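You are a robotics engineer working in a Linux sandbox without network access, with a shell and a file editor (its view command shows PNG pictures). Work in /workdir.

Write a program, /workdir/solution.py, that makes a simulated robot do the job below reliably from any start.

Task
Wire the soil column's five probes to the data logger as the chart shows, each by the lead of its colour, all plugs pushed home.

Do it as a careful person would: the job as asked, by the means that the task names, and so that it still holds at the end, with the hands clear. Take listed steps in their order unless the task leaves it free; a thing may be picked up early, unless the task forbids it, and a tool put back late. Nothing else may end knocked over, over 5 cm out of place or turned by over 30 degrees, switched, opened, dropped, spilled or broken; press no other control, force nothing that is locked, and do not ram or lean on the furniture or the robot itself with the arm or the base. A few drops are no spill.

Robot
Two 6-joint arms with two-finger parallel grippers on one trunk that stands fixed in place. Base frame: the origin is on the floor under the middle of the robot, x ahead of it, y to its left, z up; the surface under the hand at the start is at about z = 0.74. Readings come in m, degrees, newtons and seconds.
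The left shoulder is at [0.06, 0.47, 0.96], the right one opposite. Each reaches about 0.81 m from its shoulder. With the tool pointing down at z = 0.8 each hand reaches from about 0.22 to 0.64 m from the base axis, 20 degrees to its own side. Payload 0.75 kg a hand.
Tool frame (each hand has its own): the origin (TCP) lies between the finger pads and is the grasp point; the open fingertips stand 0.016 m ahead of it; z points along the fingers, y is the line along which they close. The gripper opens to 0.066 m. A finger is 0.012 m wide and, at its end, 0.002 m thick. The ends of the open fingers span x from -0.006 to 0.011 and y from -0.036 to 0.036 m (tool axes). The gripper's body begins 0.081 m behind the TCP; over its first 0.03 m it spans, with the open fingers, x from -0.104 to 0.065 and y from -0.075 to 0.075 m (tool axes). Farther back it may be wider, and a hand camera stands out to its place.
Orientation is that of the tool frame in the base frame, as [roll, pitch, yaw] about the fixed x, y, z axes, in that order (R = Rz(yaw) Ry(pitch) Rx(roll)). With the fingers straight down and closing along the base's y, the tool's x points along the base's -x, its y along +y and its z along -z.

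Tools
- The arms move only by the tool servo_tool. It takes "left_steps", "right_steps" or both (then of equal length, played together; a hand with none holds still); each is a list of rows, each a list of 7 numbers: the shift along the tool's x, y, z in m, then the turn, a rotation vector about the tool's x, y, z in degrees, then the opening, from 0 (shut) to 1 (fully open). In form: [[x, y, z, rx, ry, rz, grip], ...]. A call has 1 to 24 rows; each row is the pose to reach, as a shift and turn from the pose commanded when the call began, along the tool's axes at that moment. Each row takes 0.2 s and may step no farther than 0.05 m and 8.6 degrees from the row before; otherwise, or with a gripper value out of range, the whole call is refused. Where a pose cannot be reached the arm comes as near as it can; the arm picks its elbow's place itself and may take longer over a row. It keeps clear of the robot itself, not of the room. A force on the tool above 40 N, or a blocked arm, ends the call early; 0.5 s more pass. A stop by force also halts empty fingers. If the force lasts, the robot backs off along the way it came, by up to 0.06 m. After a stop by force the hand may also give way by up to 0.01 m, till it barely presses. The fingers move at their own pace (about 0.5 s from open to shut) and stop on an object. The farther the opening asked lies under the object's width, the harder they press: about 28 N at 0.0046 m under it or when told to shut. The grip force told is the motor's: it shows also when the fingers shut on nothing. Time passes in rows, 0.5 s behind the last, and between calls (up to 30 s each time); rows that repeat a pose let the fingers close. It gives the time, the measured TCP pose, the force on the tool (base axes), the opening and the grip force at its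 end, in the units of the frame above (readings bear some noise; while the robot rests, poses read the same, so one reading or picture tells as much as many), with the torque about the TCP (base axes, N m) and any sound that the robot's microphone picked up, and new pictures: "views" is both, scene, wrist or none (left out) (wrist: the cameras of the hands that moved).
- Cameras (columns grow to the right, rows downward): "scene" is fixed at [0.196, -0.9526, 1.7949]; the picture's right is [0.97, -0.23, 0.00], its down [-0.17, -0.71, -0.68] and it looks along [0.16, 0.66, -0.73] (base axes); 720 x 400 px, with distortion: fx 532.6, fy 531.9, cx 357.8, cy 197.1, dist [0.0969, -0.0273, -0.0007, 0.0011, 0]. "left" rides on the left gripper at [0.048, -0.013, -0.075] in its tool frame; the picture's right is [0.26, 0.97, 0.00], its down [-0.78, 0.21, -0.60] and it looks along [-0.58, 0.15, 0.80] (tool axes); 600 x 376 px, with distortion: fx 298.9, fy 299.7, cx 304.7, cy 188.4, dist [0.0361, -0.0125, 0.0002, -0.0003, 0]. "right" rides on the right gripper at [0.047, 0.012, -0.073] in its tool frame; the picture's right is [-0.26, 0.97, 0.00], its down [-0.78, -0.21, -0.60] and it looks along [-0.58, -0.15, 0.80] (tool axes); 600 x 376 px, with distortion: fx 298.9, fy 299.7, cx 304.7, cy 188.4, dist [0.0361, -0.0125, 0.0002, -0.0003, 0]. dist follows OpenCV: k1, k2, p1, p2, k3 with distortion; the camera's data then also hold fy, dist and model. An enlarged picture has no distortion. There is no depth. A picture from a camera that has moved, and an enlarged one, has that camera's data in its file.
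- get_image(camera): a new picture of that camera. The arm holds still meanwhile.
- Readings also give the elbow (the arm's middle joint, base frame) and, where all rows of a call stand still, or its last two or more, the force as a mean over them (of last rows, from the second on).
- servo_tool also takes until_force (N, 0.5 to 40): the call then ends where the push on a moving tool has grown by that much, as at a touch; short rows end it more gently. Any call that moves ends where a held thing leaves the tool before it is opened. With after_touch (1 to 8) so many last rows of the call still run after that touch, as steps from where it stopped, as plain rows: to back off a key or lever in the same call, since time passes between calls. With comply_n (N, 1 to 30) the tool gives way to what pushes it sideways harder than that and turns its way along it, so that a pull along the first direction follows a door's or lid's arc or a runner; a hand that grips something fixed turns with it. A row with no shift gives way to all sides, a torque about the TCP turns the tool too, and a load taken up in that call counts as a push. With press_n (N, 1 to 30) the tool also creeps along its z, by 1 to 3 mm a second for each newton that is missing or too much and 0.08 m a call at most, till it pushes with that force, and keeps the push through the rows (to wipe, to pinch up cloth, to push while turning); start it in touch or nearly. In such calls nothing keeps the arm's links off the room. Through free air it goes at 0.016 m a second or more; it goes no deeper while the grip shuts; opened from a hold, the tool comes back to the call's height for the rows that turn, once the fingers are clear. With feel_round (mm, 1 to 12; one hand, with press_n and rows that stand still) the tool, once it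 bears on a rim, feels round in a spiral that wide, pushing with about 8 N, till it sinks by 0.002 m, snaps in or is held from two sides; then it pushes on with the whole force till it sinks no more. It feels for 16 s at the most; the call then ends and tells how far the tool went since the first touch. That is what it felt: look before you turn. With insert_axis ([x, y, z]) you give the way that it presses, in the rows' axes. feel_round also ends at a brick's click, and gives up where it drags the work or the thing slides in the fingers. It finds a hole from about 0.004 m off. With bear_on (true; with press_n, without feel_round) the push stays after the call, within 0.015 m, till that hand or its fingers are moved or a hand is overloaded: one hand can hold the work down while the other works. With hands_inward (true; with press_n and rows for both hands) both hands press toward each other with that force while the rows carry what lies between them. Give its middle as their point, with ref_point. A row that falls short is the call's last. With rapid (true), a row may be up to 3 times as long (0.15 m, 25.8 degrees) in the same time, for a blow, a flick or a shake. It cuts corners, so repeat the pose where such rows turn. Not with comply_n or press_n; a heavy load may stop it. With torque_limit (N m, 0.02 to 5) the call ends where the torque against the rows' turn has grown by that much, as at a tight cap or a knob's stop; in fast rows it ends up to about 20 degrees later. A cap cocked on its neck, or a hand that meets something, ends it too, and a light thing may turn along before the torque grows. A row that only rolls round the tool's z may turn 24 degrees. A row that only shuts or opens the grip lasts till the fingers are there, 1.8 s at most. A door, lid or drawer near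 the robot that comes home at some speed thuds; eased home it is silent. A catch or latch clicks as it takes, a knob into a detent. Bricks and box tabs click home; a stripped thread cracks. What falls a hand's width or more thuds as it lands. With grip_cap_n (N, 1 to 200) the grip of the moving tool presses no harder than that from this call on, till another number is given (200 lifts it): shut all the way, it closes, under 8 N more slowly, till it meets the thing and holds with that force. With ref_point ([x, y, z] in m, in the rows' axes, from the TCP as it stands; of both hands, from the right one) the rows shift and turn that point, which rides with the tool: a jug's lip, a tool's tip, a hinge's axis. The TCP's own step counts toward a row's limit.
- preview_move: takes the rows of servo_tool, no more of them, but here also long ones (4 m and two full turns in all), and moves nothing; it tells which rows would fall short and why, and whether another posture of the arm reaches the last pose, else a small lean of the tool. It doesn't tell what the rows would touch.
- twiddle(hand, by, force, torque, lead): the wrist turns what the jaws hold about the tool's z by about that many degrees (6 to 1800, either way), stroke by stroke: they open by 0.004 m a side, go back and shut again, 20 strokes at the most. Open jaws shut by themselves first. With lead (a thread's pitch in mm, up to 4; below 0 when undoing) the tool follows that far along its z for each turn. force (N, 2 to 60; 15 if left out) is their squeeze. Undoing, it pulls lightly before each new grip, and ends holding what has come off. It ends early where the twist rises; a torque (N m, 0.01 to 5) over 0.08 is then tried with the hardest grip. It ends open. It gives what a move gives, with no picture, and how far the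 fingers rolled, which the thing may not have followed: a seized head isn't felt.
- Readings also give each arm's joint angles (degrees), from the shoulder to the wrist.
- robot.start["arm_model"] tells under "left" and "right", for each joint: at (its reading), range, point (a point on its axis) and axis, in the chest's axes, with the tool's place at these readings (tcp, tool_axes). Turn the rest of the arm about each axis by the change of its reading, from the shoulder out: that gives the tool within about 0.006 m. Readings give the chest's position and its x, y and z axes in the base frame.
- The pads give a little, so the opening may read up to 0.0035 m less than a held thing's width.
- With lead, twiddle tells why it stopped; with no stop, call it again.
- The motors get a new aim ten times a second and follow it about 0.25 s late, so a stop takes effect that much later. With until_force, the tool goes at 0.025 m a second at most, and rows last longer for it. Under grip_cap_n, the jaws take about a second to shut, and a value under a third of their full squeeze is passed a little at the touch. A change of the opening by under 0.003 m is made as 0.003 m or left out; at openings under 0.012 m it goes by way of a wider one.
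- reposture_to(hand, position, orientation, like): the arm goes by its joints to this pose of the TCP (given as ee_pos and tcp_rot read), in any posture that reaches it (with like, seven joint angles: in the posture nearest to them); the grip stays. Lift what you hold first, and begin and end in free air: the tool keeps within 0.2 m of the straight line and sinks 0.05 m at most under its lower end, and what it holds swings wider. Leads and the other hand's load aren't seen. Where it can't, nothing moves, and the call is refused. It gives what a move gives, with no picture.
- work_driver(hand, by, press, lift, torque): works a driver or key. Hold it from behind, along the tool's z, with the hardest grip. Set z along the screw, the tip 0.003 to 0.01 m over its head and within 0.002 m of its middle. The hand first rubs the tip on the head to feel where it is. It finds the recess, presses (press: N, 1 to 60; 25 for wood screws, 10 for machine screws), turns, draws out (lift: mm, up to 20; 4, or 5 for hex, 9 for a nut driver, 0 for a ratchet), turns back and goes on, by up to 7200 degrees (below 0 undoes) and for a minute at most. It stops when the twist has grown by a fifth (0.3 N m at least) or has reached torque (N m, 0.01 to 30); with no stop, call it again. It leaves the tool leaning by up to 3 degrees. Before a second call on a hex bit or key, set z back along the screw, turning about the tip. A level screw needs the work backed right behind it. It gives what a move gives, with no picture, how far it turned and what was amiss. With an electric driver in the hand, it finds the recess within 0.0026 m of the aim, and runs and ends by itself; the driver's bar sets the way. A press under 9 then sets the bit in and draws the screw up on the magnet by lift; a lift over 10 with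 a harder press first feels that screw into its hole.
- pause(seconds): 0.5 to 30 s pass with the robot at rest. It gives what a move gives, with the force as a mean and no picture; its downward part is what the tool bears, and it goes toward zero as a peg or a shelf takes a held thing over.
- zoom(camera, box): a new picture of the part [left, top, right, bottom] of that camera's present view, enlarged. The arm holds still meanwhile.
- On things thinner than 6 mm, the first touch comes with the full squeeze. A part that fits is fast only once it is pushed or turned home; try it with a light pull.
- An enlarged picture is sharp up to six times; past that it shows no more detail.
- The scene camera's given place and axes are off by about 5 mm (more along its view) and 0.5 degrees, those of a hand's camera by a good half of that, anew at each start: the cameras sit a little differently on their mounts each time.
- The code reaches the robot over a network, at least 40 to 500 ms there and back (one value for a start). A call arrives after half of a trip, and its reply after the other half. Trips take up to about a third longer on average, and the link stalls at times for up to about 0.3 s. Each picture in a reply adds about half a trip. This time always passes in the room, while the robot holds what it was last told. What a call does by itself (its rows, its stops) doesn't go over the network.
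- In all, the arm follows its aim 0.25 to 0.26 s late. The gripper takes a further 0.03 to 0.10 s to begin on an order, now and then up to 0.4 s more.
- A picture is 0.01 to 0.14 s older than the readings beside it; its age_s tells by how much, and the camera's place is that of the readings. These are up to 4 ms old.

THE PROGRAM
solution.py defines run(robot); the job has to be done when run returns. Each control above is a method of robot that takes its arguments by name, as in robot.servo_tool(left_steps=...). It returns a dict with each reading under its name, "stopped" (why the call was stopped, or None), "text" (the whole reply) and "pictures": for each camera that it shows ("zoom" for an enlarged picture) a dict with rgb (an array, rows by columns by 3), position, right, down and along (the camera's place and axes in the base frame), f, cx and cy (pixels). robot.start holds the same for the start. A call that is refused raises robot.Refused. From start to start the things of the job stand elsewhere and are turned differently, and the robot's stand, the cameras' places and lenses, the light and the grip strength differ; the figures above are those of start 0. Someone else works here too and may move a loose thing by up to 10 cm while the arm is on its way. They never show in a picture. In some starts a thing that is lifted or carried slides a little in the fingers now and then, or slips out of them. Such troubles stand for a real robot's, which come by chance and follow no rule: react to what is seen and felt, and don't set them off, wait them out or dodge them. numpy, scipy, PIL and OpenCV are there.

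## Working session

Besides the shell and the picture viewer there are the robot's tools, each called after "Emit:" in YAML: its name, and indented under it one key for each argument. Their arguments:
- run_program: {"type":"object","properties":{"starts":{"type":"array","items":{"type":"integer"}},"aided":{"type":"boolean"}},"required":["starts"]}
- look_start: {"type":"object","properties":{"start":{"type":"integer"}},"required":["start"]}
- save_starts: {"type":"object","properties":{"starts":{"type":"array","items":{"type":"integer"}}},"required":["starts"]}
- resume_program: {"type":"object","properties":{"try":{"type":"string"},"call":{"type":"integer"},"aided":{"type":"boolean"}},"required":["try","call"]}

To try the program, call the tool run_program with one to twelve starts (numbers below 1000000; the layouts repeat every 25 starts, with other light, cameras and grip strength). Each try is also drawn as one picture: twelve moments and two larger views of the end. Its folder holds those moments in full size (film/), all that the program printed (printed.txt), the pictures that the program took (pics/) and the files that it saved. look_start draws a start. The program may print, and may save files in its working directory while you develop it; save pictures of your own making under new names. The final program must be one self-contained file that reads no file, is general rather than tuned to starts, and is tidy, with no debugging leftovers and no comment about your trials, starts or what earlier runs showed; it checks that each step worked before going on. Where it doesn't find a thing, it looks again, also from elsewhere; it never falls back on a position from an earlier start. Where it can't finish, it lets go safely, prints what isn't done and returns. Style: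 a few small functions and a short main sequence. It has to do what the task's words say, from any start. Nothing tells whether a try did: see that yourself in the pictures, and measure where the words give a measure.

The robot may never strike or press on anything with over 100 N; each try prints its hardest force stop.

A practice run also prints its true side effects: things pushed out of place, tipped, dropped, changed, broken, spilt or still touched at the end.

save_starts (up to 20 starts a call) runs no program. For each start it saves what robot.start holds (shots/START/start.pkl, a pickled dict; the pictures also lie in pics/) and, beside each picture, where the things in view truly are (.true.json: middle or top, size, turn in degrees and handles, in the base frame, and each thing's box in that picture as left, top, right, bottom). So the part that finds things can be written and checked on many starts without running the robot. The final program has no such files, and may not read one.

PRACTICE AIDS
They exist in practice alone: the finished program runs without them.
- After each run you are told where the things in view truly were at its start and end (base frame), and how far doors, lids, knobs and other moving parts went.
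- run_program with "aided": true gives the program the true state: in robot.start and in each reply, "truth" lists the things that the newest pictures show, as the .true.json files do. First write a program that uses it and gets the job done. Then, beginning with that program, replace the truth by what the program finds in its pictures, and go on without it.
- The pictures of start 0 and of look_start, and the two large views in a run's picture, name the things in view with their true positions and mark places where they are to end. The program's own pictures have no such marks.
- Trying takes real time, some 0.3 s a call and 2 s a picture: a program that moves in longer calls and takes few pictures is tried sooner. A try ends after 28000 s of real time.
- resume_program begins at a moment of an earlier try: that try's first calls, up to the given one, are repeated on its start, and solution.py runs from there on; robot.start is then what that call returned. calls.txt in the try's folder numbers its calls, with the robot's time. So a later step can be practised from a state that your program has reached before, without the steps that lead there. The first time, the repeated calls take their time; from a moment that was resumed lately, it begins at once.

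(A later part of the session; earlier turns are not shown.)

```bash
cd /workdir && cat src/c_sockets.py src/d_plugs.py
```

```text
# ---------------------------------------------------------------- sockets and calibration

def sample_at(image, pixels):
    return map_coordinates(image, [pixels[..., 1], pixels[..., 0]], order=1, mode="nearest")


def ellipse_spokes(ellipse, count=32):
    (_, _), (width, height), angle = ellipse
    turn = np.linspace(0, 2 * np.pi, count, endpoint=False)
    spokes = (width * np.cos(turn) + 1j * height * np.sin(turn)) / 2 * np.exp(1j * np.radians(angle))
    return np.c_[spokes.real, spokes.imag]


def refine_disc(value, ellipse):
    """Fit the rim of a dark blob; returns the ellipse if it is a black disc round a metal ring."""
    radii = np.linspace(0, 1.5, 31)
    for _ in range(2):
        spokes = ellipse_spokes(ellipse)
        profile = sample_at(value, ellipse[0] + spokes[:, None] * radii[:, None])
        rise = np.clip(np.diff(profile[:, 14:]), 0, None) ** 2 + 1e-6
        rim = ellipse[0] + spokes * (rise @ (radii[14:-1] + 0.025) / rise.sum(1))[:, None]
        ellipse = cv2.fitEllipse(rim.astype(np.float32))
    mean = np.median(profile, 0)
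    dark, around = mean[13:17].min(), mean[26]
    clear = np.percentile(profile[:, 26], 15) > 1.5 * dark + 8
    even = np.abs(profile - mean)[:, :17].mean() < 0.13 * (around - dark)
    hollow = mean[0] < dark + 0.5 * (around - dark) and mean[5:11].max() > dark + 2
    return ellipse if clear and even and hollow else None


def find_discs(view):
    """The pixels at which a picture shows sockets."""
    value = cv2.GaussianBlur(view.rgb.max(2).astype(np.float32), (0, 0), 0.5)
    discs = []
    for limit in (35, 45, 60, 80, 105):
        contours, _ = cv2.findContours((value < limit).astype(np.uint8), cv2.RETR_LIST, cv2.CHAIN_APPROX_NONE)
        for contour in contours:
            if not 16 <= len(contour) <= 900:
                continue
            middle, size, angle = cv2.fitEllipse(contour)
            if not (min(size) > 5 and max(size) < 2.6 * min(size)):
                continue
            if abs(cv2.contourArea(contour) / (np.pi / 4 * size[0] * size[1]) - 1) > 0.08:
                continue
            if all(np.hypot(*(disc - middle)) > max(size) / 2 for disc in discs):
                ellipse = refine_disc(value, (middle, (size[0] + 1, size[1] + 1), angle))
                if ellipse:
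                    discs.append(np.array(ellipse[0]))
    return np.reshape(discs, (-1, 2))


def socket_row(row, pitch):
    """The five sockets, from left to right, of a row given as middle and heading."""
    return row[:3] + np.outer(np.arange(5) - 2, level(row[3] - 90)) * pitch


def match_discs(view, discs, sockets):
    """Pairs of socket number and pixel; the discs may all lie a little off to the same side."""
    expected = view.project(sockets)
    spacing = np.median(np.linalg.norm(np.diff(expected, axis=0), axis=1))
    offsets = (discs[:, None] - expected).reshape(-1, 2) / spacing
    agree = np.linalg.norm(offsets[:, None] - offsets, axis=2) < 0.2
    scores = agree.sum(1) - 3 * np.linalg.norm(offsets, axis=1)
    if not len(discs) or scores.max() < 0.3:
        return []
    return [(pair % 5, discs[pair // 5]) for pair in np.flatnonzero(agree[scores.argmax()])]


def whole_row(view, discs):
    """The five discs, from left to right, of a row that shows whole in this picture, or None."""
    length = 4 * SOCKET_PITCH[view.arm.side]
    for five in combinations(sorted(discs, key=lambda disc: -view.on_level(disc, SOCKET_Z)[0, 1]), 5):
        rays = view.rays(five)
        ends = rays[::4] * np.linalg.lstsq(rays[::4].T, rays[2], rcond=None)[0][:, None]
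        row = view.place + np.linspace(*ends, 5) * length / np.linalg.norm(ends[0] - ends[1])
        in_line = np.linalg.norm(view.project(row) - five, axis=1).max() < 2.5
        if in_line and abs(row[2, 2] - SOCKET_Z) < 0.045 and row[0, 1] - row[4, 1] > 0.9 * length:
            return five
    return None


def camera_shift(views):
    """How far the camera sits from its given place, told by the corners of the open fingers."""
    brightest = np.max([view.rgb.max(2) for view in views], axis=0)
    brightest = cv2.resize(brightest, None, fx=4, fy=4, interpolation=cv2.INTER_CUBIC)
    view, corners = copy(views[-1]), []
    view.update(np.zeros(12))
    for corner in FINGER_CORNERS:
        column, row = (4 * view.project(view.hand[0] + view.hand[1] @ corner)).astype(int)
        left, top = column - 160, row - 160
        patch = brightest[top:row + 200, left:column + 160]
        dark = (patch < np.mean(np.percentile(patch, [5, 80]))).astype(np.uint8)
        _, labels, stats, _ = cv2.connectedComponentsWithStats(cv2.morphologyEx(dark, cv2.MORPH_OPEN, np.ones((3, 3))))
        rows, columns = np.nonzero(labels == 1 + stats[1:, cv2.CC_STAT_AREA].argmax())
        near = corner[1] * view.mount[0][1] > 0
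        reach = -rows - np.sign(corner[1]) * columns * (1.0 if near else 0.45)
        tip = reach > reach.max() - 2
        corners.append((np.array([left + columns[tip].mean(), top + rows[tip].mean()]) + 0.5) / 4 - 0.5)
    rays = view.rays(corners) @ view.hand[1]
    depths = np.linalg.lstsq(np.c_[-rays[0], rays[1]], FINGER_CORNERS[1] - FINGER_CORNERS[0], rcond=None)[0]
    return (FINGER_CORNERS - rays * depths[:, None]).mean(0) - view.mount[0]


def adjust(arm, sightings, row, shift, loss="soft_l1"):
    """Fit the arm's errors and the row to the sightings; returns the row and the misses in pixels."""
    expected = np.r_[np.zeros(6), shift, np.zeros(3), row[:2], SOCKET_Z, 0]
    spread = np.r_[np.radians([0.3, 1, 1, 2, 2, 2]), [0.0005] * 3, np.radians([0.3] * 3), 0.1, 0.1, 0.002, 2]

    def misses(guess):
        sockets, result = socket_row(guess[12:], SOCKET_PITCH[arm.side]), []
        for view, pairs in sightings:
            view.update(guess[:12])
            result += [view.project(sockets[number]) - pixel for number, pixel in pairs]
        return np.ravel(result)

    fit = least_squares(lambda guess: np.r_[misses(guess) / 0.4, (guess - expected) / spread],
                        np.r_[arm.errors, row], x_scale=spread, loss=loss, max_nfev=25)
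    arm.errors = fit.x[:12]
    return fit.x[12:], np.linalg.norm(misses(fit.x).reshape(-1, 2), axis=1)


def aim(view, point, pixel_row, distance, axes):
    """The TCP's place from which the camera, with these tool axes, shows a point in this pixel row."""
    pixel = view.middle[0] - 0.15 * (pixel_row - 70) * view.arm.sign, pixel_row
    offset = view.place + unit(view.rays(pixel)[0]) * distance - view.hand[0]
    return point - axes @ (offset @ view.hand[1])


def find_row(arm):
    """Look about until one picture shows all five of this hand's sockets; returns it and their discs."""
    axes = tool_axes(-15 * arm.sign, 33, -9 * arm.sign)
    for x, y in ((0.43, 0.0), (0.48, 0.0), (0.43, 0.1), (0.43, -0.1), (0.48, 0.1), (0.48, -0.1), (0.38, 0.0)):
        place = np.array([x, ROW_Y[arm.side] + y, 0.945])
        for _ in range(3):
            if arm.posture(place, axes) is None:
                break
            view = arm.look_from(place, axes)
            discs = find_discs(view)
            five = whole_row(view, discs)
            if five is not None:
                return view, five
            if len(discs) < 2:
                break
            place = aim(view, np.median(view.on_level(discs, SOCKET_Z), axis=0), 65, 0.28, axes)
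    raise Trouble(f"the {arm.side} hand's sockets were not found")


def survey_sockets(arm):
    """Find this hand's row of sockets and calibrate the arm on it.  Returns the sockets and the sightings."""
    pitch = SOCKET_PITCH[arm.side]
    view, five = find_row(arm)
    sightings = [(view, list(enumerate(five)))]
    row, _ = adjust(arm, sightings, np.r_[view.on_level(five[2], SOCKET_Z)[0], 0], np.zeros(3))
    for heading, tilt, roll, distance, socket, pixel_row in SURVEY:
        axes = tool_axes(heading * arm.sign, tilt, roll * arm.sign)
        place = aim(view, row[:3] + [0, socket * pitch * arm.sign, 0], pixel_row, distance, axes)
        if arm.posture(place, axes) is not None:
            view = arm.look_from(place, axes)
            sightings.append((view, match_discs(view, find_discs(view), socket_row(row, pitch))))
            row, _ = adjust(arm, sightings, row, np.zeros(3))
    row, misses = adjust(arm, sightings, row, camera_shift([view for view, _ in sightings]), loss="cauchy")
    say(arm.side, 'cal', np.degrees(arm.errors[:6]).round(2), (arm.errors[6:9]*1000).round(1), np.degrees(arm.errors[9:]).round(2), row, len(misses), np.percentile(misses,[50,90]).round(2), [len(p) for v,p in sightings])
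    if len(misses) < 15 or np.median(misses) > 1.5:
        raise Trouble(f"the {arm.side} arm could not be calibrated")
    return [Part(place, rot([0, 0, np.radians(row[3])])) for place in socket_row(row, pitch)], sightings


# Heading, tilt and roll of the hand, the camera's distance, and which socket it shows in which pixel row.
SURVEY = ((-25, 28, -25, 0.23, 0, 75), (0, 25, -30, 0.22, 0, 75), (25, 25, -10, 0.22, 0, 75),
          (25, 0, 0, 0.22, 0, 240), (0, 15, -10, 0.2, 1, 220), (0, 15, -10, 0.2, -1, 220),
          (0, -10, 0, 0.24, 0, 280), (-30, 0, 0, 0.22, 0, 240), (-30, 25, 15, 0.22, 0, 70))


# ---------------------------------------------------------------- plugs

def tint(rgb, colour):
    """How strongly each pixel shows this colour."""
    red, green, blue = np.moveaxis(rgb.astype(np.float32), -1, 0)
    if colour == "white":
        return np.maximum(np.min([red, green, 1.2 * blue, 3.2 * blue - 1.5 * np.minimum(red, green)], axis=0), 0)
    strength = {"red": red - green - np.abs(green - blue),
                "yellow": np.minimum(red, green) - 1.2 * blue - np.maximum(red - 1.5 * green, 0),
                "green": 1.5 * (green - np.maximum(red, blue)),
                "blue": 1.3 * (blue - np.maximum(red, green))}[colour]
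    return np.maximum(strength, 0)


def rim(x, radius):
    turn = np.linspace(0, 2 * np.pi, 36, endpoint=False)
    return np.c_[np.full(len(turn), x), radius * np.cos(turn), radius * np.sin(turn)]


BARREL = np.vstack([rim(end * (PLUG_HALF - back), PLUG_RADIUS - inset)
                    for end in (-1, 1) for back, inset in ((0, 0.0007), (0.0007, 0))])
DISC = np.vstack([rim(0, SOCKET_RADIUS), rim(0.0006, SOCKET_RADIUS)])


class Part:
    """A plug (its barrel's middle) or a socket (its mouth); x points the way the pin goes in."""

    def __init__(self, middle, axes, quality=0.0):
        self.middle, self.axes, self.quality = middle, axes, quality

    @property
    def pin(self):
        return self.axes[:, 0]

    def at(self, distance):
        """Points on the plug's axis, so far ahead of its middle."""
        return self.middle + np.multiply.outer(distance, self.pin)

    def carried(self, place, axes):
        """This plug, given in the frame of a hand, when the hand has that pose."""
        return Part(place + axes @ self.middle, axes @ self.axes, self.quality)

    def seen_from(self, place, axes):
        return Part((self.middle - place) @ axes, axes.T @ self.axes, self.quality)


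def outline(view, shape, plug, count=64):
    """Evenly spaced points of the barrel's outline (plug's frame), with their normals in the picture."""
    pixels = view.project(plug.middle + shape @ plug.axes.T)
    hull = cv2.convexHull(pixels.astype(np.float32), returnPoints=False).ravel()
    hull = np.r_[hull, hull[0]]
    edges = np.diff(pixels[hull], axis=0)
    run = np.r_[0, np.cumsum(np.linalg.norm(edges, axis=1))]
    marks = np.linspace(0, run[-1], count, endpoint=False)
    points = np.column_stack([np.interp(marks, run, values) for values in shape[hull].T])
    normals = unit(edges[np.searchsorted(run, marks, side="right") - 1])[:, ::-1] * [1, -1]
    return points, normals


def fit_outline(view, strength, shape, guess, spread, reaches=(0.004, 0.003, 0.002, 0.001)):
    """Lay a shape's outline on the edges in a picture.  spread: how far it may shift, pitch and yaw."""
    def moved(change):
        return Part(guess.middle + guess.axes @ change[:3], guess.axes @ rot([0, *change[3:5]]))

    def pixels(change, points):
        part = moved(change)
        return view.project(part.middle + points @ part.axes.T)

    scale = view.focal[0] / np.linalg.norm(guess.middle - view.place)
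    noise = max(0.5, 0.00015 * scale)
    change, spread = np.zeros(6), np.r_[spread, 0.5]      # the last: pixels by which edges seem to lie inside
    for reach in reaches:
        points, normals = outline(view, shape, moved(change))
        starts = pixels(change, points)
        steps = np.linspace(-1, 1, 41) * max(reach * scale, 3)
        profile = sample_at(strength, starts[:, None] + normals[:, None] * steps[:, None])
        fall = np.clip(profile[:, :-4] - profile[:, 4:], 0, None)
        weights = np.clip(fall - 0.6 * fall.max(1, keepdims=True), 0, None) + 1e-6
        weights *= np.abs(steps[2:-2] - steps[2:-2][fall.argmax(1), None]) < 3.5
        edges = starts + normals * (weights @ steps[2:-2] / weights.sum(1))[:, None]
        contrast = profile[:, :20].max(1) - profile[:, 20:].min(1)
        good = (contrast > 0.3 * np.median(profile[:, :8]) + 5) & view.shows(edges, 1)
        tolerance = max(reach * scale / noise / 4, 1.5)

        def misses(change):
            return (((pixels(change, points) - edges) * normals).sum(1)[good] - change[5]) / noise

        def costs(change):
            miss = misses(change) / tolerance
            return np.r_[tolerance * np.sign(miss) * np.sqrt(np.log1p(miss ** 2)), 2 * change / spread]

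        change = least_squares(costs, change, x_scale=spread, max_nfev=8).x
    part = moved(change)
    part.quality = np.sum(np.abs(misses(change)) < 2.5) / len(points)
    return part


def fit_plug(view, colour, guess, *limits):
    return fit_outline(view, cv2.GaussianBlur(tint(view.rgb, colour), (0, 0), 0.7), BARREL, guess, *limits)


def fit_lying(view, colour, guess):
    """A plug on the bench: lying flat unless it clearly rests on a cord."""
    plug = fit_plug(view, colour, guess, [0.02, 0.02, 0.003, 0.03, 0.4])
    if plug.quality > 0.75:
        return plug
    propped = fit_plug(view, colour, guess, [0.02, 0.02, 0.006, 0.2, 0.4])
    clearer = propped.quality > plug.quality + 0.12
    return propped if clearer and propped.middle[2] > min(guess.middle[2], plug.middle[2]) - 0.002 else plug


def fit_socket(view, guess):
    """The socket as this picture shows it, or the guess where it doesn't show well."""
    value = cv2.GaussianBlur(view.rgb.max(2).astype(np.float32), (0, 0), 0.6)
    socket = fit_outline(view, value.max() - value, DISC, guess, [0.003, 0.01, 0.01, 0.005, 0.005])
    say('   socket',((socket.middle-guess.middle)*1000).round(1),round(socket.quality,2))
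    return Part(socket.middle, guess.axes, socket.quality) if socket.quality > 0.5 else guess


def barrel_kernels(cell):
    along, across = np.meshgrid(*[np.arange(-0.021, 0.0211, cell)] * 2, indexing="ij")
    for heading in range(0, 180, 15):
        x, y = np.abs(rot([0, 0, -np.radians(heading)])[:2, :2] @ [along.ravel(), across.ravel()])
        inside, beside = (x < 0.014) & (y < 0.0065), (x < 0.014) & (y > 0.011) & (y < 0.015)
        yield heading, (inside / inside.sum() - beside / beside.sum()).reshape(along.shape).astype(np.float32)


def pin_evidence(view, strength, plug):
    """Above zero where the bright pin is ahead of the barrel and the black boot and the cord behind it."""
    def along(image, distances):
        pixels = view.project(plug.at(np.array(distances))[:, None] + np.outer([-0.001, 0, 0.001], plug.axes[:, 1]))
        return np.where(view.shows(pixels), sample_at(image, pixels), np.nan).max(1)

    inner = np.nanmedian(np.r_[along(strength, [-0.008, 0, 0.008]), 1])
    cord, bright = np.array([0.032, 0.035, 0.038]), np.array([0.022, 0.0235, 0.025])
    grey = view.rgb.min(2).astype(np.float32)
    ends = [np.nan_to_num(along(strength, -end * cord) / inner).clip(0, 0.8).mean()
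            + np.nan_to_num(along(grey, end * bright) / 200, nan=0.3).clip(0, 0.8).mean() for end in (1, -1)]
    return ends[0] - ends[1]


def find_plugs(view, colour, boxes):
    """The plugs of one colour that lie on the bench, neither in nor behind one of the boxes."""
    cell = 0.0015
    xs, ys = np.arange(0.17, boxes[0][0][0] + 0.03, cell), view.place[1] + np.arange(-0.35, 0.35, cell)
    grid = np.stack(np.broadcast_arrays(xs[:, None], ys, BENCH_Z + PLUG_RADIUS), -1)
    top, strength = tint(view.sample(grid), colour), cv2.GaussianBlur(tint(view.rgb, colour), (0, 0), 0.6)
    headings, responses = zip(*[(heading, cv2.filter2D(top, -1, kernel)) for heading, kernel in barrel_kernels(cell)])
    back = unit(view.place - grid)
    free = np.minimum(clearance(grid, boxes[:2]), clearance(grid + back * (SOCKET_Z - grid[..., 2:]) / back[..., 2:], boxes))
    best = np.max(responses, axis=0) * (back[..., 2] > 0.5) * (free > -0.002)
    plugs = []
    for _ in range(6):
        row, column = np.unravel_index(best.argmax(), best.shape)
        if best[row, column] < 30:
            break
        cv2.circle(best, (int(column), int(row)), int(0.022 / cell), 0, -1)
        heading = headings[np.argmax([response[row, column] for response in responses])]
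        plug = fit_lying(view, colour, Part(grid[row, column], rot([0, 0, np.radians(heading)])))
        evidence = pin_evidence(view, strength, plug)
        if plug.quality > 0.5:
            axes = plug.axes if evidence > 0 else plug.axes * [-1, -1, 1]
            plugs.append(Part(plug.middle, axes, plug.quality * min(0.6 + 0.7 * abs(evidence), 1)))
    return plugs


def crowding(view, colour, part):
    """How much of the place where the fingers would close on this plug or cord is taken by other leads."""
    along, across = np.meshgrid(np.linspace(-0.01, 0.01, 9), np.linspace(-0.015, 0.015, 31))
    rgb = view.sample(part.middle + np.stack([along, across], -1) @ part.axes[:, :2].T)
    limits = {other: 45 for other in COLOURS} | {"white": 1.6 * np.median(tint(view.rgb, "white")) + 50}
    taken = np.any([tint(rgb, other) > limits[other] for other in COLOURS if other != colour], axis=0)
    return np.mean(taken & (tint(rgb, colour) < limits[colour]))


def trace_cord(view, colour, plug):
    """Places on a plug's cord, a centimetre apart, as far as the picture shows it."""
    strength = cv2.GaussianBlur(tint(view.rgb, colour), (0, 0), 1.0)
    bright = sample_at(strength, view.project(plug.at(np.linspace(-0.01, 0.01, 5)))).mean()
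    dull = np.median(strength) if colour == "white" else 0
    place, heading, cord = plug.at(-0.027) - (PLUG_RADIUS - CORD_RADIUS) * UP, heading_of(plug.pin), []
    while len(cord) < 18:
        ways = [(place + shift * level(heading + 90), heading + turn)
                for shift in (0, -0.001, 0.001, -0.002, 0.002) for turn in range(-32, 33, 4)]
        lines = np.array([start - np.outer(np.linspace(0.002, 0.02, 10), level(way)) for start, way in ways])
        pixels = view.project(lines)
        scores = (sample_at(strength, pixels) * view.shows(pixels)).mean(1)
        if scores.max() - dull < 0.3 * (bright - dull):
            break
        place, heading = lines[scores.argmax(), 4], ways[scores.argmax()][1]
        cord.append(Part(place, rot([0, 0, np.radians(heading)])))
    return cord
```

```bash
cd /workdir && cat src/e_chart.py src/f_pick.py src/g_insert.py
```

```text
# ---------------------------------------------------------------- chart and probes

def glyph(mask):
    """A mark cut out, scaled to a common size and normalised for comparison."""
    left, top, width, height = cv2.boundingRect((mask > 0.5 * mask.max()).astype(np.uint8))
    cut = cv2.resize(mask[top:top + height, left:left + width].astype(np.float32), (18, 26), interpolation=cv2.INTER_AREA)
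    cut = cv2.GaussianBlur(np.pad(cut, 3), (0, 0), 1.3)[3:-3, 3:-3].ravel()
    return unit(cut - cut.mean())


def digit_scores(mask):
    """How much a mark is like each of the digits 1 to 5."""
    drawn = [[cv2.putText(np.zeros((120, 120), np.uint8), digit, (20, 100), font, 3, 1, 10) for digit in "12345"]
             for font in (cv2.FONT_HERSHEY_SIMPLEX, cv2.FONT_HERSHEY_DUPLEX, cv2.FONT_HERSHEY_COMPLEX)]
    return np.max([[glyph(digit) @ glyph(mask) for digit in font] for font in drawn], axis=0)


def line_end(picture, colour):
    """Column and row of the right end of the chart's line of this colour, or None."""
    strength = cv2.blur(tint(picture, colour), (15, 1))
    lines = np.clip(strength - np.maximum(np.roll(strength, 14, 0), np.roll(strength, -14, 0)), 0, None)
    _, labels, stats, _ = cv2.connectedComponentsWithStats((lines > max(0.35 * lines.max(), 12)).astype(np.uint8))
    if len(stats) < 2 or stats[1:, cv2.CC_STAT_WIDTH].max() < 50:
        return None
    rows, columns = np.nonzero(labels == 1 + stats[1:, cv2.CC_STAT_WIDTH].argmax())
    return columns.max(), int(rows[columns > columns.max() - 20].mean())


def read_chart(view, middle):
    """The channel number for each colour, from a picture of the wall round this point, or None."""
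    ups, lefts = np.arange(0.2, -0.2, -0.001), np.arange(0.3, -0.3, -0.001)
    picture = view.sample(middle + np.stack(np.broadcast_arrays(0.0, lefts, ups[:, None]), -1))
    ends = [line_end(picture, colour) for colour in COLOURS[:4]]
    if None in ends:
        return None
    pitch = int(np.diff(np.sort([row for _, row in ends])).min())
    if pitch < 15 or np.ptp([column for column, _ in ends]) > pitch:
        return None
    scores = np.zeros((5, 5))        # the white lead gets the number that is left over
    for number, (column, row) in enumerate(ends):
        box = cv2.getRectSubPix(picture.max(2), (int(1.6 * pitch), pitch), (column + 0.6 * pitch, float(row)))
        ink = np.clip(np.median(box) - cv2.resize(box, None, fx=3, fy=3, interpolation=cv2.INTER_CUBIC), 0, None)
        _, labels, stats, centres = cv2.connectedComponentsWithStats((ink > 0.5 * ink.max()).astype(np.uint8))
        sizes = stats[:, 2:4] / (3 * pitch)
        marks = np.flatnonzero((sizes[:, 1] > 0.3) & (sizes[:, 0] > 0.12) & (sizes.max(1) < 0.72))
        if len(marks):
            mark = marks[np.linalg.norm(centres[marks] - np.array(ink.shape[::-1]) / 2, axis=1).argmin()]
            scores[number] = digit_scores(ink * cv2.dilate((labels == mark).astype(np.uint8), np.ones((5, 5))))
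    digits = linear_sum_assignment(-scores)[1]
    say('chart',pitch,scores[:4].round(2).tolist())
    if np.any(scores.argmax(1)[:4] != digits[:4]) or scores.max(1)[:4].min() < 0.4:
        return None
    return dict(zip(COLOURS, digits + 1))


def find_channels(arm, probes):
    """Look at the chart on the wall, from several places if need be."""
    middle = probes[2].middle + [0.2, -0.2, 0.16]
    for x, y, z in ((0.38, 0, 0.98), (0.43, 0.05, 1.0), (0.38, -0.06, 1.02), (0.38, 0.12, 0.98), (0.32, 0.05, 1.05)):
        place = np.array([x, max(middle[1] + y, 0.02), z])
        axes = tool_axes(heading_of(middle - place) - 8, 50)
        if arm.posture(place, axes) is not None:
            channels = read_chart(arm.look_from(place, axes), middle)
            if channels:
                return channels
    raise Trouble("the chart could not be read")


def probes_by_colour(probes, sightings):
    """Tell each probe's colour from its face round the socket."""
    scores = []
    for number, probe in enumerate(probes):
        face = probe.middle + rim(0, 0.0085)[None]
        rgb = np.median(np.vstack([view.sample(face)[0] for view, pairs in sightings if number in dict(pairs)]), axis=0)
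        scores.append([tint(rgb, colour) / rgb.max() for colour in COLOURS])
    return {COLOURS[colour]: probes[number] for number, colour in zip(*linear_sum_assignment(-np.array(scores)))}


# ---------------------------------------------------------------- taking a plug from the bench

def fixture_box(side, sockets):
    half, height = FIXTURE[side]
    x, y, _ = sockets[2].middle
    return np.array([x, y - half, 0.0]), np.array([x + 0.2, y + half, BENCH_Z + height])


def plug_box(socket):
    return socket.middle - [0.05, 0.008, 0.06], socket.middle + [0.0, 0.008, 0.008]


def hand_points(opening):
    """Points on the outside of the fingers, their rail and the cameras, in the tool's frame."""
    def sheet(first, second):
        return np.linspace(np.linspace(*first, 4), np.linspace(*second, 4), 9).reshape(-1, 3)

    tip, knuckle = opening / 2 + 0.002, opening / 2 + 0.028
    half = np.vstack([
        sheet(([-0.004, tip, FINGERTIP], [0.009, tip, FINGERTIP]), ([-0.03, knuckle, -0.053], [0.022, knuckle, -0.053])),
        sheet(([-0.022, 0, -0.078], [0.02, 0, -0.078]), ([-0.022, 0.076, -0.078], [0.02, 0.076, -0.078])),
        [[-0.104, 0.022, -0.095], [0.065, 0.025, -0.072]]])
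    return np.vstack([half, half * [1, -1, 1]])


def hand_clearance(place, axes, opening, boxes):
    return clearance(place + hand_points(opening) @ axes.T, boxes).min()


def travel(arm, place, axes):
    """Go to a pose above the height of the fixtures."""
    here, now = arm.pose()
    if here[2] < SAFE_Z - 0.01 and arm.reaches([(here, now), ([*here[:2], SAFE_Z], now)], 0):
        arm.move([*here[:2], SAFE_Z])
    arm.move(place, axes)


def scan(arm, colours, boxes):
    """Look over this hand's half of the bench; returns the clearest plug seen of each colour."""
    found = {}
    arm.opening = FULL_OPENING
    for x, y, tilt in SCAN:
        place, axes = np.array([x, y * arm.sign, 0.98]), tool_axes(0, tilt)
        wanted = [colour for colour in colours if colour not in found or found[colour].quality < 0.85]
        if wanted and arm.posture(place, axes) is not None:
            travel(arm, place, axes)
            view = arm.look()
            for colour in wanted:
                for plug in find_plugs(view, colour, boxes):
                    clearer = colour not in found or plug.quality > found[colour].quality
                    if clearer and plug.middle[1] * arm.sign > REACH_Y[arm.side]:
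                        found[colour] = plug
    return found


# Place and tilt of the hand for looking over the bench.
SCAN = ((0.33, 0.27, -25), (0.33, 0.42, -25), (0.33, 0.12, -25), (0.33, 0.57, -25), (0.43, 0.5, -15), (0.43, 0.35, -15),
        (0.43, 0.2, -15), (0.4, 0.05, -10), (0.26, 0.2, -25), (0.26, 0.35, -25), (0.26, 0.5, -25))


def look_closely(arm, colour, guess, boxes, attempt):
    """Find a plug again from close by, from a second side if need be."""
    arm.opening = FULL_OPENING
    for side in (0, -60) if attempt % 2 == 0 else (35, -30):
        for turn, tilt, roll in product((0, 40, -40, 90, -90, 180), (10, -5, 25), (0, 15, -15)):
            axes = tool_axes(heading_of(guess.pin) + (side + turn) * arm.sign, tilt, roll)
            place = aim(arm.view, guess.middle, 125, 0.23, axes)
            if hand_clearance(place, axes, arm.opening, boxes) > 0.015 and arm.reaches([(place, axes)], 5):
                travel(arm, place, axes)
                plugs = [plug for plug in find_plugs(arm.look(), colour, boxes)
                         if plug.quality > 0.7 - 0.04 * attempt and np.linalg.norm(plug.middle - guess.middle) < 0.15]
                say('  close',len(LOG)-1,[(p.middle.round(3).tolist(),round(heading_of(p.pin)),float(round(p.pin[2],2)),float(round(p.quality,2))) for p in plugs])
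                if plugs:
                    return max(plugs, key=lambda plug: plug.quality)
                break
    raise Trouble(f"the {colour} plug was not found")


Grasp = namedtuple("Grasp", "back turn tilt roll opening")     # back: how far behind the barrel's middle


def grasp_pose(plug, grasp, height):
    """The hand's pose for this grasp, so far above the place where the fingertips meet the bench."""
    heading = heading_of(plug.pin) + grasp.turn
    axes = tool_axes(heading, grasp.tilt + np.degrees(plug.pin[2]) * np.cos(np.radians(grasp.turn)), grasp.roll)
    return plug.at(-grasp.back) - axes @ HOLD - height * tool_axes(heading, 0, grasp.roll)[:, 2], axes


def plan_grasp(arm, plug, boxes, openings):
    """The grasp that the things round the plug allow: by the barrel and upright if it may be, else by the cord."""
    plans = []
    rolls = (0, 5, -5, 10, -10, 15, -15, 20, -20, 25, -25, 35, -35)
    for grasp in map(Grasp._make, product((0, 0.02, 0.04), (0, 180), (15, 10, 22, 0), rolls, openings)):
        free = min(hand_clearance(*grasp_pose(plug, grasp, height), grasp.opening, boxes) for height in (0, 0.025))
        cost = abs(grasp.roll) + abs(grasp.tilt - 15) * 0.7 - 1000 * grasp.opening + 4000 * max(0.008 - free, 0)
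        if free > -0.001:
            plans.append((cost + 2500 * grasp.back + grasp.turn / 3, grasp))
    for _, grasp in sorted(plans):
        poses = [grasp_pose(plug, grasp, height) for height in (0.11, 0.04, -0.004)]
        if arm.reaches(poses) and arm.may_go(poses):
            return grasp
    raise Trouble("the hand cannot get at the plug")


def pick(arm, colour, plug, grasp):
    """Take a plug from the bench and lift it; returns it in the hand's frame."""
    say('  plan',tuple(grasp))
    arm.opening = grasp.opening
    arm.move(*grasp_pose(plug, grasp, 0.11))
    arm.move(*grasp_pose(plug, grasp, 0.035))
    seen = fit_lying(arm.look(), colour, plug)
    say('  hover',len(LOG)-1,seen.middle,seen.pin[2].round(2),round(heading_of(seen.pin),1),round(seen.quality,2))
    if seen.quality > 0.5:
        plug = seen
    elif not grasp.back:
        raise Trouble(f"the {colour} plug has moved")
    slant = abs(np.sin(np.radians(grasp.roll))) / 2       # a rolled hand meets the bench with one finger first
    for height in (0.02, 0.009, 0.003, 0.0005):
        arm.move(*grasp_pose(plug, grasp, height + slant * arm.opening))
    if abs(grasp.roll) > 5:
        arm.grip(0.018)
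        arm.move(*grasp_pose(plug, grasp, slant * 0.015))
    arm.grip(0)
    held = plug.seen_from(*arm.pose())
    say('  grip',arm.width,held.middle,arm.force)
    place, axes = grasp_pose(plug, grasp, 0.085)
    arm.move(place - 0.015 * plug.pin, axes)
    if grasp.back or grasp.turn or abs(arm.width - HELD_WIDTH) > 0.002:
        raise Trouble(f"the {colour} plug has to be gripped anew")
    return Part(np.array([held.middle[0], 0, HOLD[2]]), rot(np.cross(held.pin, unit(held.pin * [1, 0, 1]))) @ held.axes)


def over_bench(arm, spot, headings, heights):
    """Poses at these heights over a spot on the bench, for the first of the headings that the arm reaches."""
    for heading in headings:
        poses = [(np.array([*spot[:2], BENCH_Z + height]), tool_axes(heading * arm.sign, 15)) for height in heights]
        if arm.reaches(poses):
            return poses
    return []


def put_down(arm, spot):
    """Lay whatever the fingers hold on the bench at this spot, and open them."""
    if arm.opening == 0 and arm.width > 0.001:
        for pose in over_bench(arm, spot, (80, 60, 100, 40, 0, -40), (0.11, 0.045, 0.03, 0.024, 0.0205)):
            arm.move(*pose)
    arm.grip(0.028)
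    if arm.pose()[0][2] < SAFE_Z - 0.03:
        back_off(arm, 0.06)


def back_off(arm, distance):
    """Draw the hand back along its fingers."""
    place, axes = arm.pose()
    arm.move(place - distance * axes[:, 2], step=0.015)


# ---------------------------------------------------------------- plugging in

GOOD_HOLD = Part(HOLD, tool_axes(0, 15).T)       # a plug as it should lie in the hand's frame


def measure_held(arm, view, colour, held):
    """The plug in the hand's frame; once measured, it counts as slid only where the picture clearly shows so."""
    if abs(arm.width - HELD_WIDTH) > 0.003:
        raise Trouble(f"the {colour} plug slipped from the fingers")
    best = held
    mark = fit_plug(view, colour, held.carried(*view.hand), [0.0004] * 3 + [0.006] * 2, [0.001]).quality if held.quality else 0
    kept=mark  # DEBUG
    for swing in (0, 0.25, -0.25, 0.5, -0.5):
        guess = Part(held.middle, rot([0, swing, 0]) @ held.axes).carried(*view.hand)
        plug = fit_plug(view, colour, guess, [0.006, 0.002, 0.004, 0.15, 0.03]).seen_from(*view.hand)
        between_fingers = abs(plug.middle[1]) < 0.002 and plug.middle[2] < 0.023
        if between_fingers and plug.quality > np.clip(mark + 0.08, 0.4, 0.68):
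            best, mark = plug, plug.quality
        if mark > 0.68:
            break
    say('   held',len(LOG)-1,(best.middle*1000).round(1),'tilt',np.degrees(np.arctan2(best.pin[2],-best.pin[0])).round(1),'yaw',np.degrees(best.pin[1]).round(1),round(best.quality,2),'KEPT %.2f'%kept if best is held else '')
    return best


def aligned(held, socket, roll, depth):
    """The hand's pose at which the pin's tip is this deep in the socket (below zero: before it)."""
    axes = tool_axes(heading_of(socket.pin), 15, roll)
    turn = np.cross(axes @ held.pin, socket.pin)
    axes = rot(unit(turn + 1e-9) * np.arccos(np.clip(axes @ held.pin @ socket.pin, -1, 1))) @ axes
    return socket.at(depth - PLUG_TIP) - DROOP * UP - axes @ held.middle, axes


def face_clearance(arm, held, socket, roll):
    """How far the hand stays from the socket's face when it has pushed the plug home."""
    face = socket.middle - [0, 0.1, 0.1], np.array([*socket.middle[:2] + 0.1, BENCH_Z + FIXTURE[arm.side][1]])
    return hand_clearance(*aligned(held, socket, roll, HOME_DEPTH), 0.024, [face])


def best_roll(arm, held, socket):
    """The roll about the pin that leaves the joints room and keeps the hand off the socket's face."""
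    def merit(roll):
        postures = [arm.posture(*aligned(held, socket, roll, depth)) for depth in (-0.08, 0.025)]
        room = min(-99 if joints is None else min(arm.room(joints), 20) for joints in postures)
        return room - abs(roll) / 10 + 2000 * min(face_clearance(arm, held, socket, roll), 0)

    return max(-arm.sign * np.arange(0, 31, 5), key=merit)


def sits_well(arm, held, socket, roll):
    """Whether the plug lies deep in the fingers, and so that they stay clear of the socket's face."""
    return held.middle[2] < 0.0175 and face_clearance(arm, held, socket, roll) > -0.003


def tip_in(arm, held, socket):
    """The pin's tip in the socket's frame: depth, to the left, up."""
    return (held.carried(*arm.pose()).at(PLUG_TIP) + DROOP * UP - socket.middle) @ socket.axes


def look_at_held(arm, colour, held, socket):
    """Measure the held plug over the plain bench; returns it and the roll with which it goes into the socket."""
    for pose in over_bench(arm, socket.at(-0.135) + [0, 0.03 * arm.sign, 0], (55, 40, 70, 25, 0), [0.105]):
        arm.move(*pose)
    view = arm.zoom(held.carried(*arm.pose()).at(np.array([-PLUG_HALF, PLUG_TIP])))
    held = measure_held(arm, view, colour, Part(held.middle, held.axes))
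    return held, best_roll(arm, held, socket)


def approach(arm, colour, held, socket, roll):
    """Bring the pin's tip to the socket's mouth, correcting both by sight; returns them as last seen."""
    for depth, height in ((-0.07, 0.025), (-0.035, 0), (-0.018, 0), (-0.01, 0), (-0.005, 0), (-0.002, 0)):
        if not sits_well(arm, held, socket, roll):
            raise Trouble(f"the {colour} plug sits badly in the fingers")
        place, axes = aligned(held, socket, roll, depth)
        arm.move(place + height * UP, axes)
        if -0.04 < depth < -0.015:
            view = arm.zoom(np.vstack([held.carried(*arm.pose()).at(-PLUG_HALF), socket.middle]))
            held, socket = measure_held(arm, view, colour, held), fit_socket(view, socket)
    return held, socket


def push_home(arm, held, socket, roll):
    """Push the pin in along its axis, harder where it sticks, until it snaps home."""
    force, lead, tip = 3.0, np.zeros(3), tip_in(arm, held, socket)
    say('   tip',(tip*1000).round(1))
    for _ in range(40):
        place, axes = aligned(held, socket, roll, tip[0])
        reply = arm.press(place + socket.axes @ lead, axes, force * socket.pin)
        last, tip = tip, tip_in(arm, held, socket)
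        say('   push',len(LOG)-1,force,(tip*1000).round(1),arm.force,reply['stopped'],'SNAP' if 'snap' in reply['text'] else '','POP' if 'pop' in reply['text'] else '')
        if reply["stopped"] or "snap" in reply["text"]:
            return not reply["stopped"]
        if tip[0] > HOME_DEPTH + 0.008 or force > (13 if tip[0] < 0.005 else 34):
            break
        if tip[0] - last[0] < 0.0012:
            force += 2 if tip[0] < 0.005 else 3
        lead = np.clip(lead - tip * [0, 0.5, 0.5], -0.003, 0.003)     # steer against the pin's leaning
    return False


def draw_out(arm, held, socket, roll):
    """Pull the held plug straight back until its pin is free."""
    for force in range(3, 31, 3):
        depth = tip_in(arm, held, socket)[0]
        if depth < -0.003:
            break
        arm.press(*aligned(held, socket, roll, depth - 0.002), -force * socket.pin)
    arm.move(*aligned(held, socket, roll, -0.04))


def let_go(arm):
    """Take the load off the hand, open it a little and lift it clear."""
    arm.move(*arm.pose())
    arm.grip(0.024)
    back_off(arm, 0.045)


def plug_in(arm, colour, held, socket):
    """Carry the held plug to its socket, push it home and let go."""
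    for _ in range(3):
        held, roll = look_at_held(arm, colour, held, socket)
        say('  roll',roll)
        held, mouth = approach(arm, colour, held, socket, roll)
        if push_home(arm, held, mouth, roll):
            return let_go(arm)
        draw_out(arm, held, mouth, roll)
    raise Trouble(f"the {colour} plug would not go home")


def seat_gap(view, socket):
    """How far a plug stands off this socket, told by its black boot between barrel and cord; None if there is none."""
    behind = np.r_[np.arange(-0.01, BOOT_LENGTH - 0.0025, 0.0005), BOOT_LENGTH + np.arange(0.002, 0.0055, 0.0005)]
    barrel, cord = behind < 0, behind > BOOT_LENGTH
    gaps = np.arange(-0.003, 0.013, 0.00025)
    line = socket.at(-2 * PLUG_HALF - behind - gaps[:, None]) + BOOT_RADIUS * UP
    value = np.array([view.sample(line + side * socket.axes[:, 1]).max(2) for side in np.linspace(-0.004, 0.004, 9)])
    value[..., cord] = value[..., cord].max(0)       # the cord may bend aside
    value, bright = value[2:-2], barrel | cord
    likeness = unit(value - value.mean(2, keepdims=True) + 1e-6) @ unit(bright - bright.mean())
    seen = gaps[likeness.argmax(1)][likeness.max(1) > 0.83]
    say('   seat',len(LOG)-1,(seen*1000).round(1),likeness.max().round(2))
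    return seen.min() if len(seen) and not fit_socket(view, socket).quality else None


def is_home(arm, socket):
    """Look whether a plug is home in this socket; if it stands off, push it once more."""
    roll = best_roll(arm, GOOD_HOLD, socket)
    place, axes = aligned(GOOD_HOLD, socket, roll, HOME_DEPTH - 0.005)
    arm.opening = 0.028
    for second_look in (False, True):
        arm.move(place - 0.055 * axes[:, 2], axes)
        gap = seat_gap(arm.zoom(socket.at(np.array([-0.05, 0.0]))), socket)
        if gap is None or gap < HOME_GAP or second_look:
            return gap is not None and gap < HOME_GAP
        grip_place, _ = aligned(GOOD_HOLD, socket, roll, HOME_DEPTH - gap)
        for height in (0.025, 0.008, 0):
            arm.move(grip_place - height * axes[:, 2], axes)
        arm.grip(0)
        push_home(arm, GOOD_HOLD, socket, roll)
        let_go(arm)
```

```bash
cd /workdir && cat src/h_main.py src/z_debug.py; cat exp_push.py; cat edit.py; cat lib.py
```

```text
# ---------------------------------------------------------------- the job

def next_colour(found, sockets, failures):
    """First a plug whose cord won't come to hang over another; then one that a cord might sweep off the
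    bench's near edge; then those nearest to the sockets."""
    def rank(colour):
        offsets = [plug.middle - sockets[colour].middle for other, plug in found.items() if other != colour]
        covered = sum(abs(offset[1]) < 0.06 and offset[0] > -0.11 for offset in offsets)
        distance = sockets[colour].middle[0] - found[colour].middle[0]
        return failures[colour], covered, -distance if distance > NEAR_EDGE else distance

    return min(found, key=rank)


def connect(arm, colour, guess, socket, boxes, attempt):
    """One attempt to take a plug from the bench and put it in its socket.  The hand is empty afterwards."""
    try:
        plug = look_closely(arm, colour, guess, boxes, attempt)
        grasp = plan_grasp(arm, plug, boxes, (0.028, 0.024, 0.021)[attempt % 3:])
        plug_in(arm, colour, pick(arm, colour, plug, grasp), socket)
        return is_home(arm, socket)
    except Trouble as trouble:
        say('TROUBLE',len(LOG)-1,trouble)
        print(trouble)
        x = np.clip(guess.middle[0] - socket.middle[0], -0.19, -0.11) + socket.middle[0] - 0.025 * (attempt % 3)
        put_down(arm, [x, guess.middle[1]])
        return False


def wire(arm, sockets, colours, boxes):
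    """Put this hand's end of each of these leads in its socket."""
    failures, found, done = dict.fromkeys(colours, 0), {}, [colour for colour in sockets if colour not in colours]
    while todo := [colour for colour in colours if colour not in done and failures[colour] < ATTEMPTS]:
        missing = [colour for colour in todo if colour not in found]
        found.update(scan(arm, missing, boxes))
        for colour in missing:
            failures[colour] += 2 * (colour not in found)
        if found:
            colour = next_colour(found, sockets, failures)
            say('==',arm.side,colour,len(LOG),found[colour].middle,round(heading_of(found[colour].pin)),round(found[colour].quality,2))
            obstacles = boxes + [plug_box(sockets[other]) for other in done]
            if connect(arm, colour, found.pop(colour), sockets[colour], obstacles, failures[colour]):
                done.append(colour)
            else:
                failures[colour] += 1


def inspect(arm, sockets):
    """Look along the row; returns the colours whose plugs are not home."""
    row = sorted(sockets, key=lambda colour: sockets[colour].middle[1])
    travel(arm, sockets[row[0]].middle + [-0.12, 0, 0.1], tool_axes(0, 15, best_roll(arm, GOOD_HOLD, sockets[row[0]])))
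    return [colour for colour in row if not is_home(arm, sockets[colour])]


def park(arm):
    travel(arm, [0.27, 0.47 * arm.sign, 1.03], tool_axes(0, 0))


def twice(step, *arguments):
    """Try a step once more if it fails."""
    try:
        return step(*arguments)
    except Trouble as trouble:
        print(trouble)
        return step(*arguments)


def learn_layout(left, right):
    """For each arm, the socket that each colour belongs in; and the boxes that the hands keep out of."""
    park(right)
    probes, sightings = twice(survey_sockets, left)
    channels = twice(find_channels, left, probes)
    say(channels)
    park(left)
    inputs, _ = twice(survey_sockets, right)
    park(right)
    sockets = {left: probes_by_colour(probes, sightings), right: {colour: inputs[channels[colour] - 1] for colour in COLOURS}}
    return sockets, [fixture_box("left", probes), fixture_box("right", inputs), *BODY]


def work(arm, step, *arguments):
    """Let one arm do a step and then stand clear.  Returns the step's result, or None if it broke off."""
    try:
        return step(arm, *arguments)
    except Trouble as trouble:
        say('BROKE OFF',len(LOG)-1,trouble)
        print(trouble)
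        arm.grip(0.028)
    finally:
        twice(park, arm)


def main(robot):
    arms = Arm(robot, "left"), Arm(robot, "right")
    todo = {arm: COLOURS for arm in arms}
    try:
        sockets, boxes = learn_layout(*arms)
        for _ in range(ROUNDS):
            for arm in arms:
                if todo[arm]:
                    work(arm, wire, sockets[arm], todo[arm], boxes)
            for arm in arms:
                loose = work(arm, inspect, sockets[arm])
                todo[arm] = todo[arm] if loose is None else loose
            if not any(todo.values()):
                return print("All ten plugs are home.")
    except Trouble as trouble:
        say('GAVE UP',len(LOG)-1,trouble)
        print(trouble)
    for arm, name in zip(arms, ("probes", "logger")):
        if todo[arm]:
            print(f"Not plugged into the {name}:", ", ".join(todo[arm]))


import pickle, traceback
np.set_printoptions(precision=4, suppress=True, linewidth=200)
LOG=[];DEBUG={}
OUT=open('out.txt','w') if __name__!='lib' else None
def say(*a): print(*a,file=OUT,flush=True)
def trace(arm,place,axes,o):
    p,R=arm.pose()
    say('  ',len(LOG)-1,arm.side[0],'to',np.asarray(place),'err',((p-place)*1000).round(1),'' if axes is None else np.degrees(rotvec(R@axes.T)).round(1),'F',arm.force,'w',arm.width,'t',o['t'],o['text'].split('t: ')[0][:260].strip(),[l for l in o['text'].split('\n') if 'heard' in l])
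def slim(o):
    o=dict(o)
    if 'pictures' in o: o['pictures']={c:{**p,'rgb':cv2.imencode('.jpg',np.ascontiguousarray(p['rgb']),[1,97,cv2.IMWRITE_JPEG_SAMPLING_FACTOR,cv2.IMWRITE_JPEG_SAMPLING_FACTOR_444])[1]} for c,p in o['pictures'].items()}
    return o
class Rec:
    def __init__(s, robot):
        s.r=robot; s.Refused=robot.Refused; s.start=robot.start
        LOG.append(('start',{},slim(robot.start)))
    def __getattr__(s,n):
        f=getattr(s.r,n)
        def g(**k):
            o=f(**k); LOG.append((n,k,slim(o)))
            return o
        return g
def run(robot):
    try:
        main(Rec(robot))
    except Exception:
        say(traceback.format_exc()); print(traceback.format_exc()[-400:])
    finally:
        pickle.dump(LOG,open('log.pkl','wb'))

WIG={'y+':(3,0,0,0),'y-':(-3,0,0,0),'z+':(0,4,0,0),'z-':(0,-4,0,0),'yaw+':(0,0,0,2),'yaw-':(0,0,0,-2),'pit+':(0,0,2,0),'pit-':(0,0,-2,0),'0':(0,0,0,0)}
def push_home(arm, held, socket, roll):
    force, lead, tip = 3.0, np.zeros(3), tip_in(arm, held, socket)
    say('   tip',(tip*1000).round(1))
    rng=np.random.default_rng(len(LOG));todo=[]
    for _ in range(70):
        place, axes = aligned(held, socket, roll, tip[0])
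        name=todo.pop() if todo else 'plain'
        fy,fz,pit,yaw=WIG.get(name,(0,0,0,0));fy*=arm.sign;yaw*=arm.sign
        R=rot(np.radians([0,pit,yaw]));place=socket.middle+R@(place-socket.middle);axes=R@axes
        goal = arm.posture(place + socket.axes @ lead, axes)
        jacobian = arm.forward(goal)[2]
        onward = np.linalg.solve(jacobian, np.r_[socket.pin, 0, 0, 0])
        reply = arm.send([goal + PLAY * np.sign(onward) + SOFTNESS * ((socket.axes@[force,fy,fz]) @ jacobian[:3])])
        last, tip = tip, tip_in(arm, held, socket)
        say('   push',len(LOG)-1,force,(tip*1000).round(1),arm.force,reply['stopped'],'SNAP' if 'snap' in reply['text'] else '','POP' if 'pop' in reply['text'] else '',name)
        if reply["stopped"] or "snap" in reply["text"]:
            return not reply["stopped"]
        if name=='plain':
            lead = np.clip(lead - tip * [0, 0.5, 0.5], -0.003, 0.003)
            if force>=12 and tip[0]>0.005 and tip[0] - last[0] < 0.0012: todo=list(rng.permutation(list(WIG)))
        if tip[0] > HOME_DEPTH + 0.008 or force > (13 if tip[0] < 0.005 else 32):
            break
        if not todo and tip[0] - last[0] < 0.0012:
            force += 2 if tip[0] < 0.005 else 3 if force<12 else 4
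    return False
def sub(path, old, new, count=1):
    path='/workdir/src/'+path
    s=open(path).read()
    assert old in s, (path, old)
    open(path,'w').write(s.replace(old,new,count))
def subf(path, name, new):
    """replace a top-level function"""
    import re
    path='/workdir/src/'+path
    s=open(path).read()
    m=re.search(r'^def '+name+r'\(.*?(?=^\S)|^def '+name+r'\(.*\Z',s,re.S|re.M)
    a=s.index('def '+name+'(');m=re.search(r'\n\n\n|\Z',s[a:])
    open(path,'w').write(s[:a]+new.strip('\n')+s[a+m.start():])
import pickle,json,glob,time,numpy as np
src=''.join(open(f).read() for f in sorted(glob.glob('/workdir/src/*.py')))
exec(src)
from mosaic import mosaic
class Fake:
    def __init__(s,start): s.start=start
def load(run):
    L=pickle.load(open(run+'/log.pkl','rb'))
    for n,k,o in L:
        for p in o.get('pictures',{}).values():
            if p['rgb'].ndim<3: p['rgb']=cv2.imdecode(p['rgb'],1)
    return L
def views_of(run,side,errors=None):
    L=load(run);a=Arm(Fake(L[0][2]),side);V=[]
    if errors is not None:a.errors=errors
    for i,(n,k,o) in enumerate(L):
        if side+'_ee_pos' in o:a.read(o)
        for c,p in o.get('pictures',{}).items():
            if c==side or c=='zoom' and k['camera']==side:
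                v=View(a,p);v.call=i;v.zoom=c=='zoom';v.truth=o.get('truth');v.width=a.width;V.append(v)
    return a,V
def recal(a,V,verbose=True):
    V=[v for v in V if not v.zoom and v.width>0.06 and v.call>0]
    for k,v in enumerate(V):
        five=whole_row(v,find_discs(v))
        if five is not None:break
    else: return None
    S=[(v,list(enumerate(five)))]
    row,_=adjust(a,S,np.r_[v.on_level(five[2],SOCKET_Z)[0],0],np.zeros(3))
    for v in V[k+1:]:
        v.update(a.errors)
        S.append((v,match_discs(v,find_discs(v),socket_row(row,SOCKET_PITCH[a.side]))))
        row,_=adjust(a,S,row,np.zeros(3))
    row,m=adjust(a,S,row,camera_shift(V),'cauchy')
    if verbose:print(a.side,np.degrees(a.errors[:6]).round(2),(a.errors[6:9]*1000).round(1),np.degrees(a.errors[9:]).round(2),row,len(m),np.percentile(m,[50,90]).round(2),[len(p) for v,p in S])
    return row
def draw(im,v,p,col=(255,0,255),shape=BARREL):
    pts,_=outline(v,shape,p);px=v.project(p.middle+pts@p.axes.T)
    cv2.polylines(im,[(px*16).astype(np.int32)],True,col,1,cv2.LINE_AA,4)
    t=v.project(p.at(PLUG_TIP if shape is BARREL else 0));cv2.circle(im,tuple((t*16).astype(int)),40,col,1,cv2.LINE_AA,4)
import re
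def replay(run):
    """arms, sockets, log, lines of a recorded run"""
    L=load(run);lines=open(run+'/out.txt').read().split('\n');arms={};socks={}
    for l in lines:
        if ' cal ' in l:
            side=l.split()[0];a=[np.array(x.split(),float) for x in re.findall(r'\[([^\]]*)\]',l)[:4]]
            arm=Arm(Fake(L[0][2]),side);arm.errors=np.r_[np.radians(a[0]),a[1]/1000,np.radians(a[2])];arms[side]=arm
            S=[Part(p,rot([0,0,np.radians(a[3][3])])) for p in socket_row(a[3],SOCKET_PITCH[side])]
            socks[side]=dict(zip(COLOURS,S if side=='left' else [S[i] for i in (1,0,3,4,2)]))
    return arms,socks,L,lines
def view_at(arms,L,c):
    n,k,o=L[c];side=k['camera'];arm=arms[side]
    j=c
    while side+'_ee_pos' not in L[j][2]: j-=1
    arm.read(L[j][2]);return View(arm,list(o['pictures'].values())[0])
```

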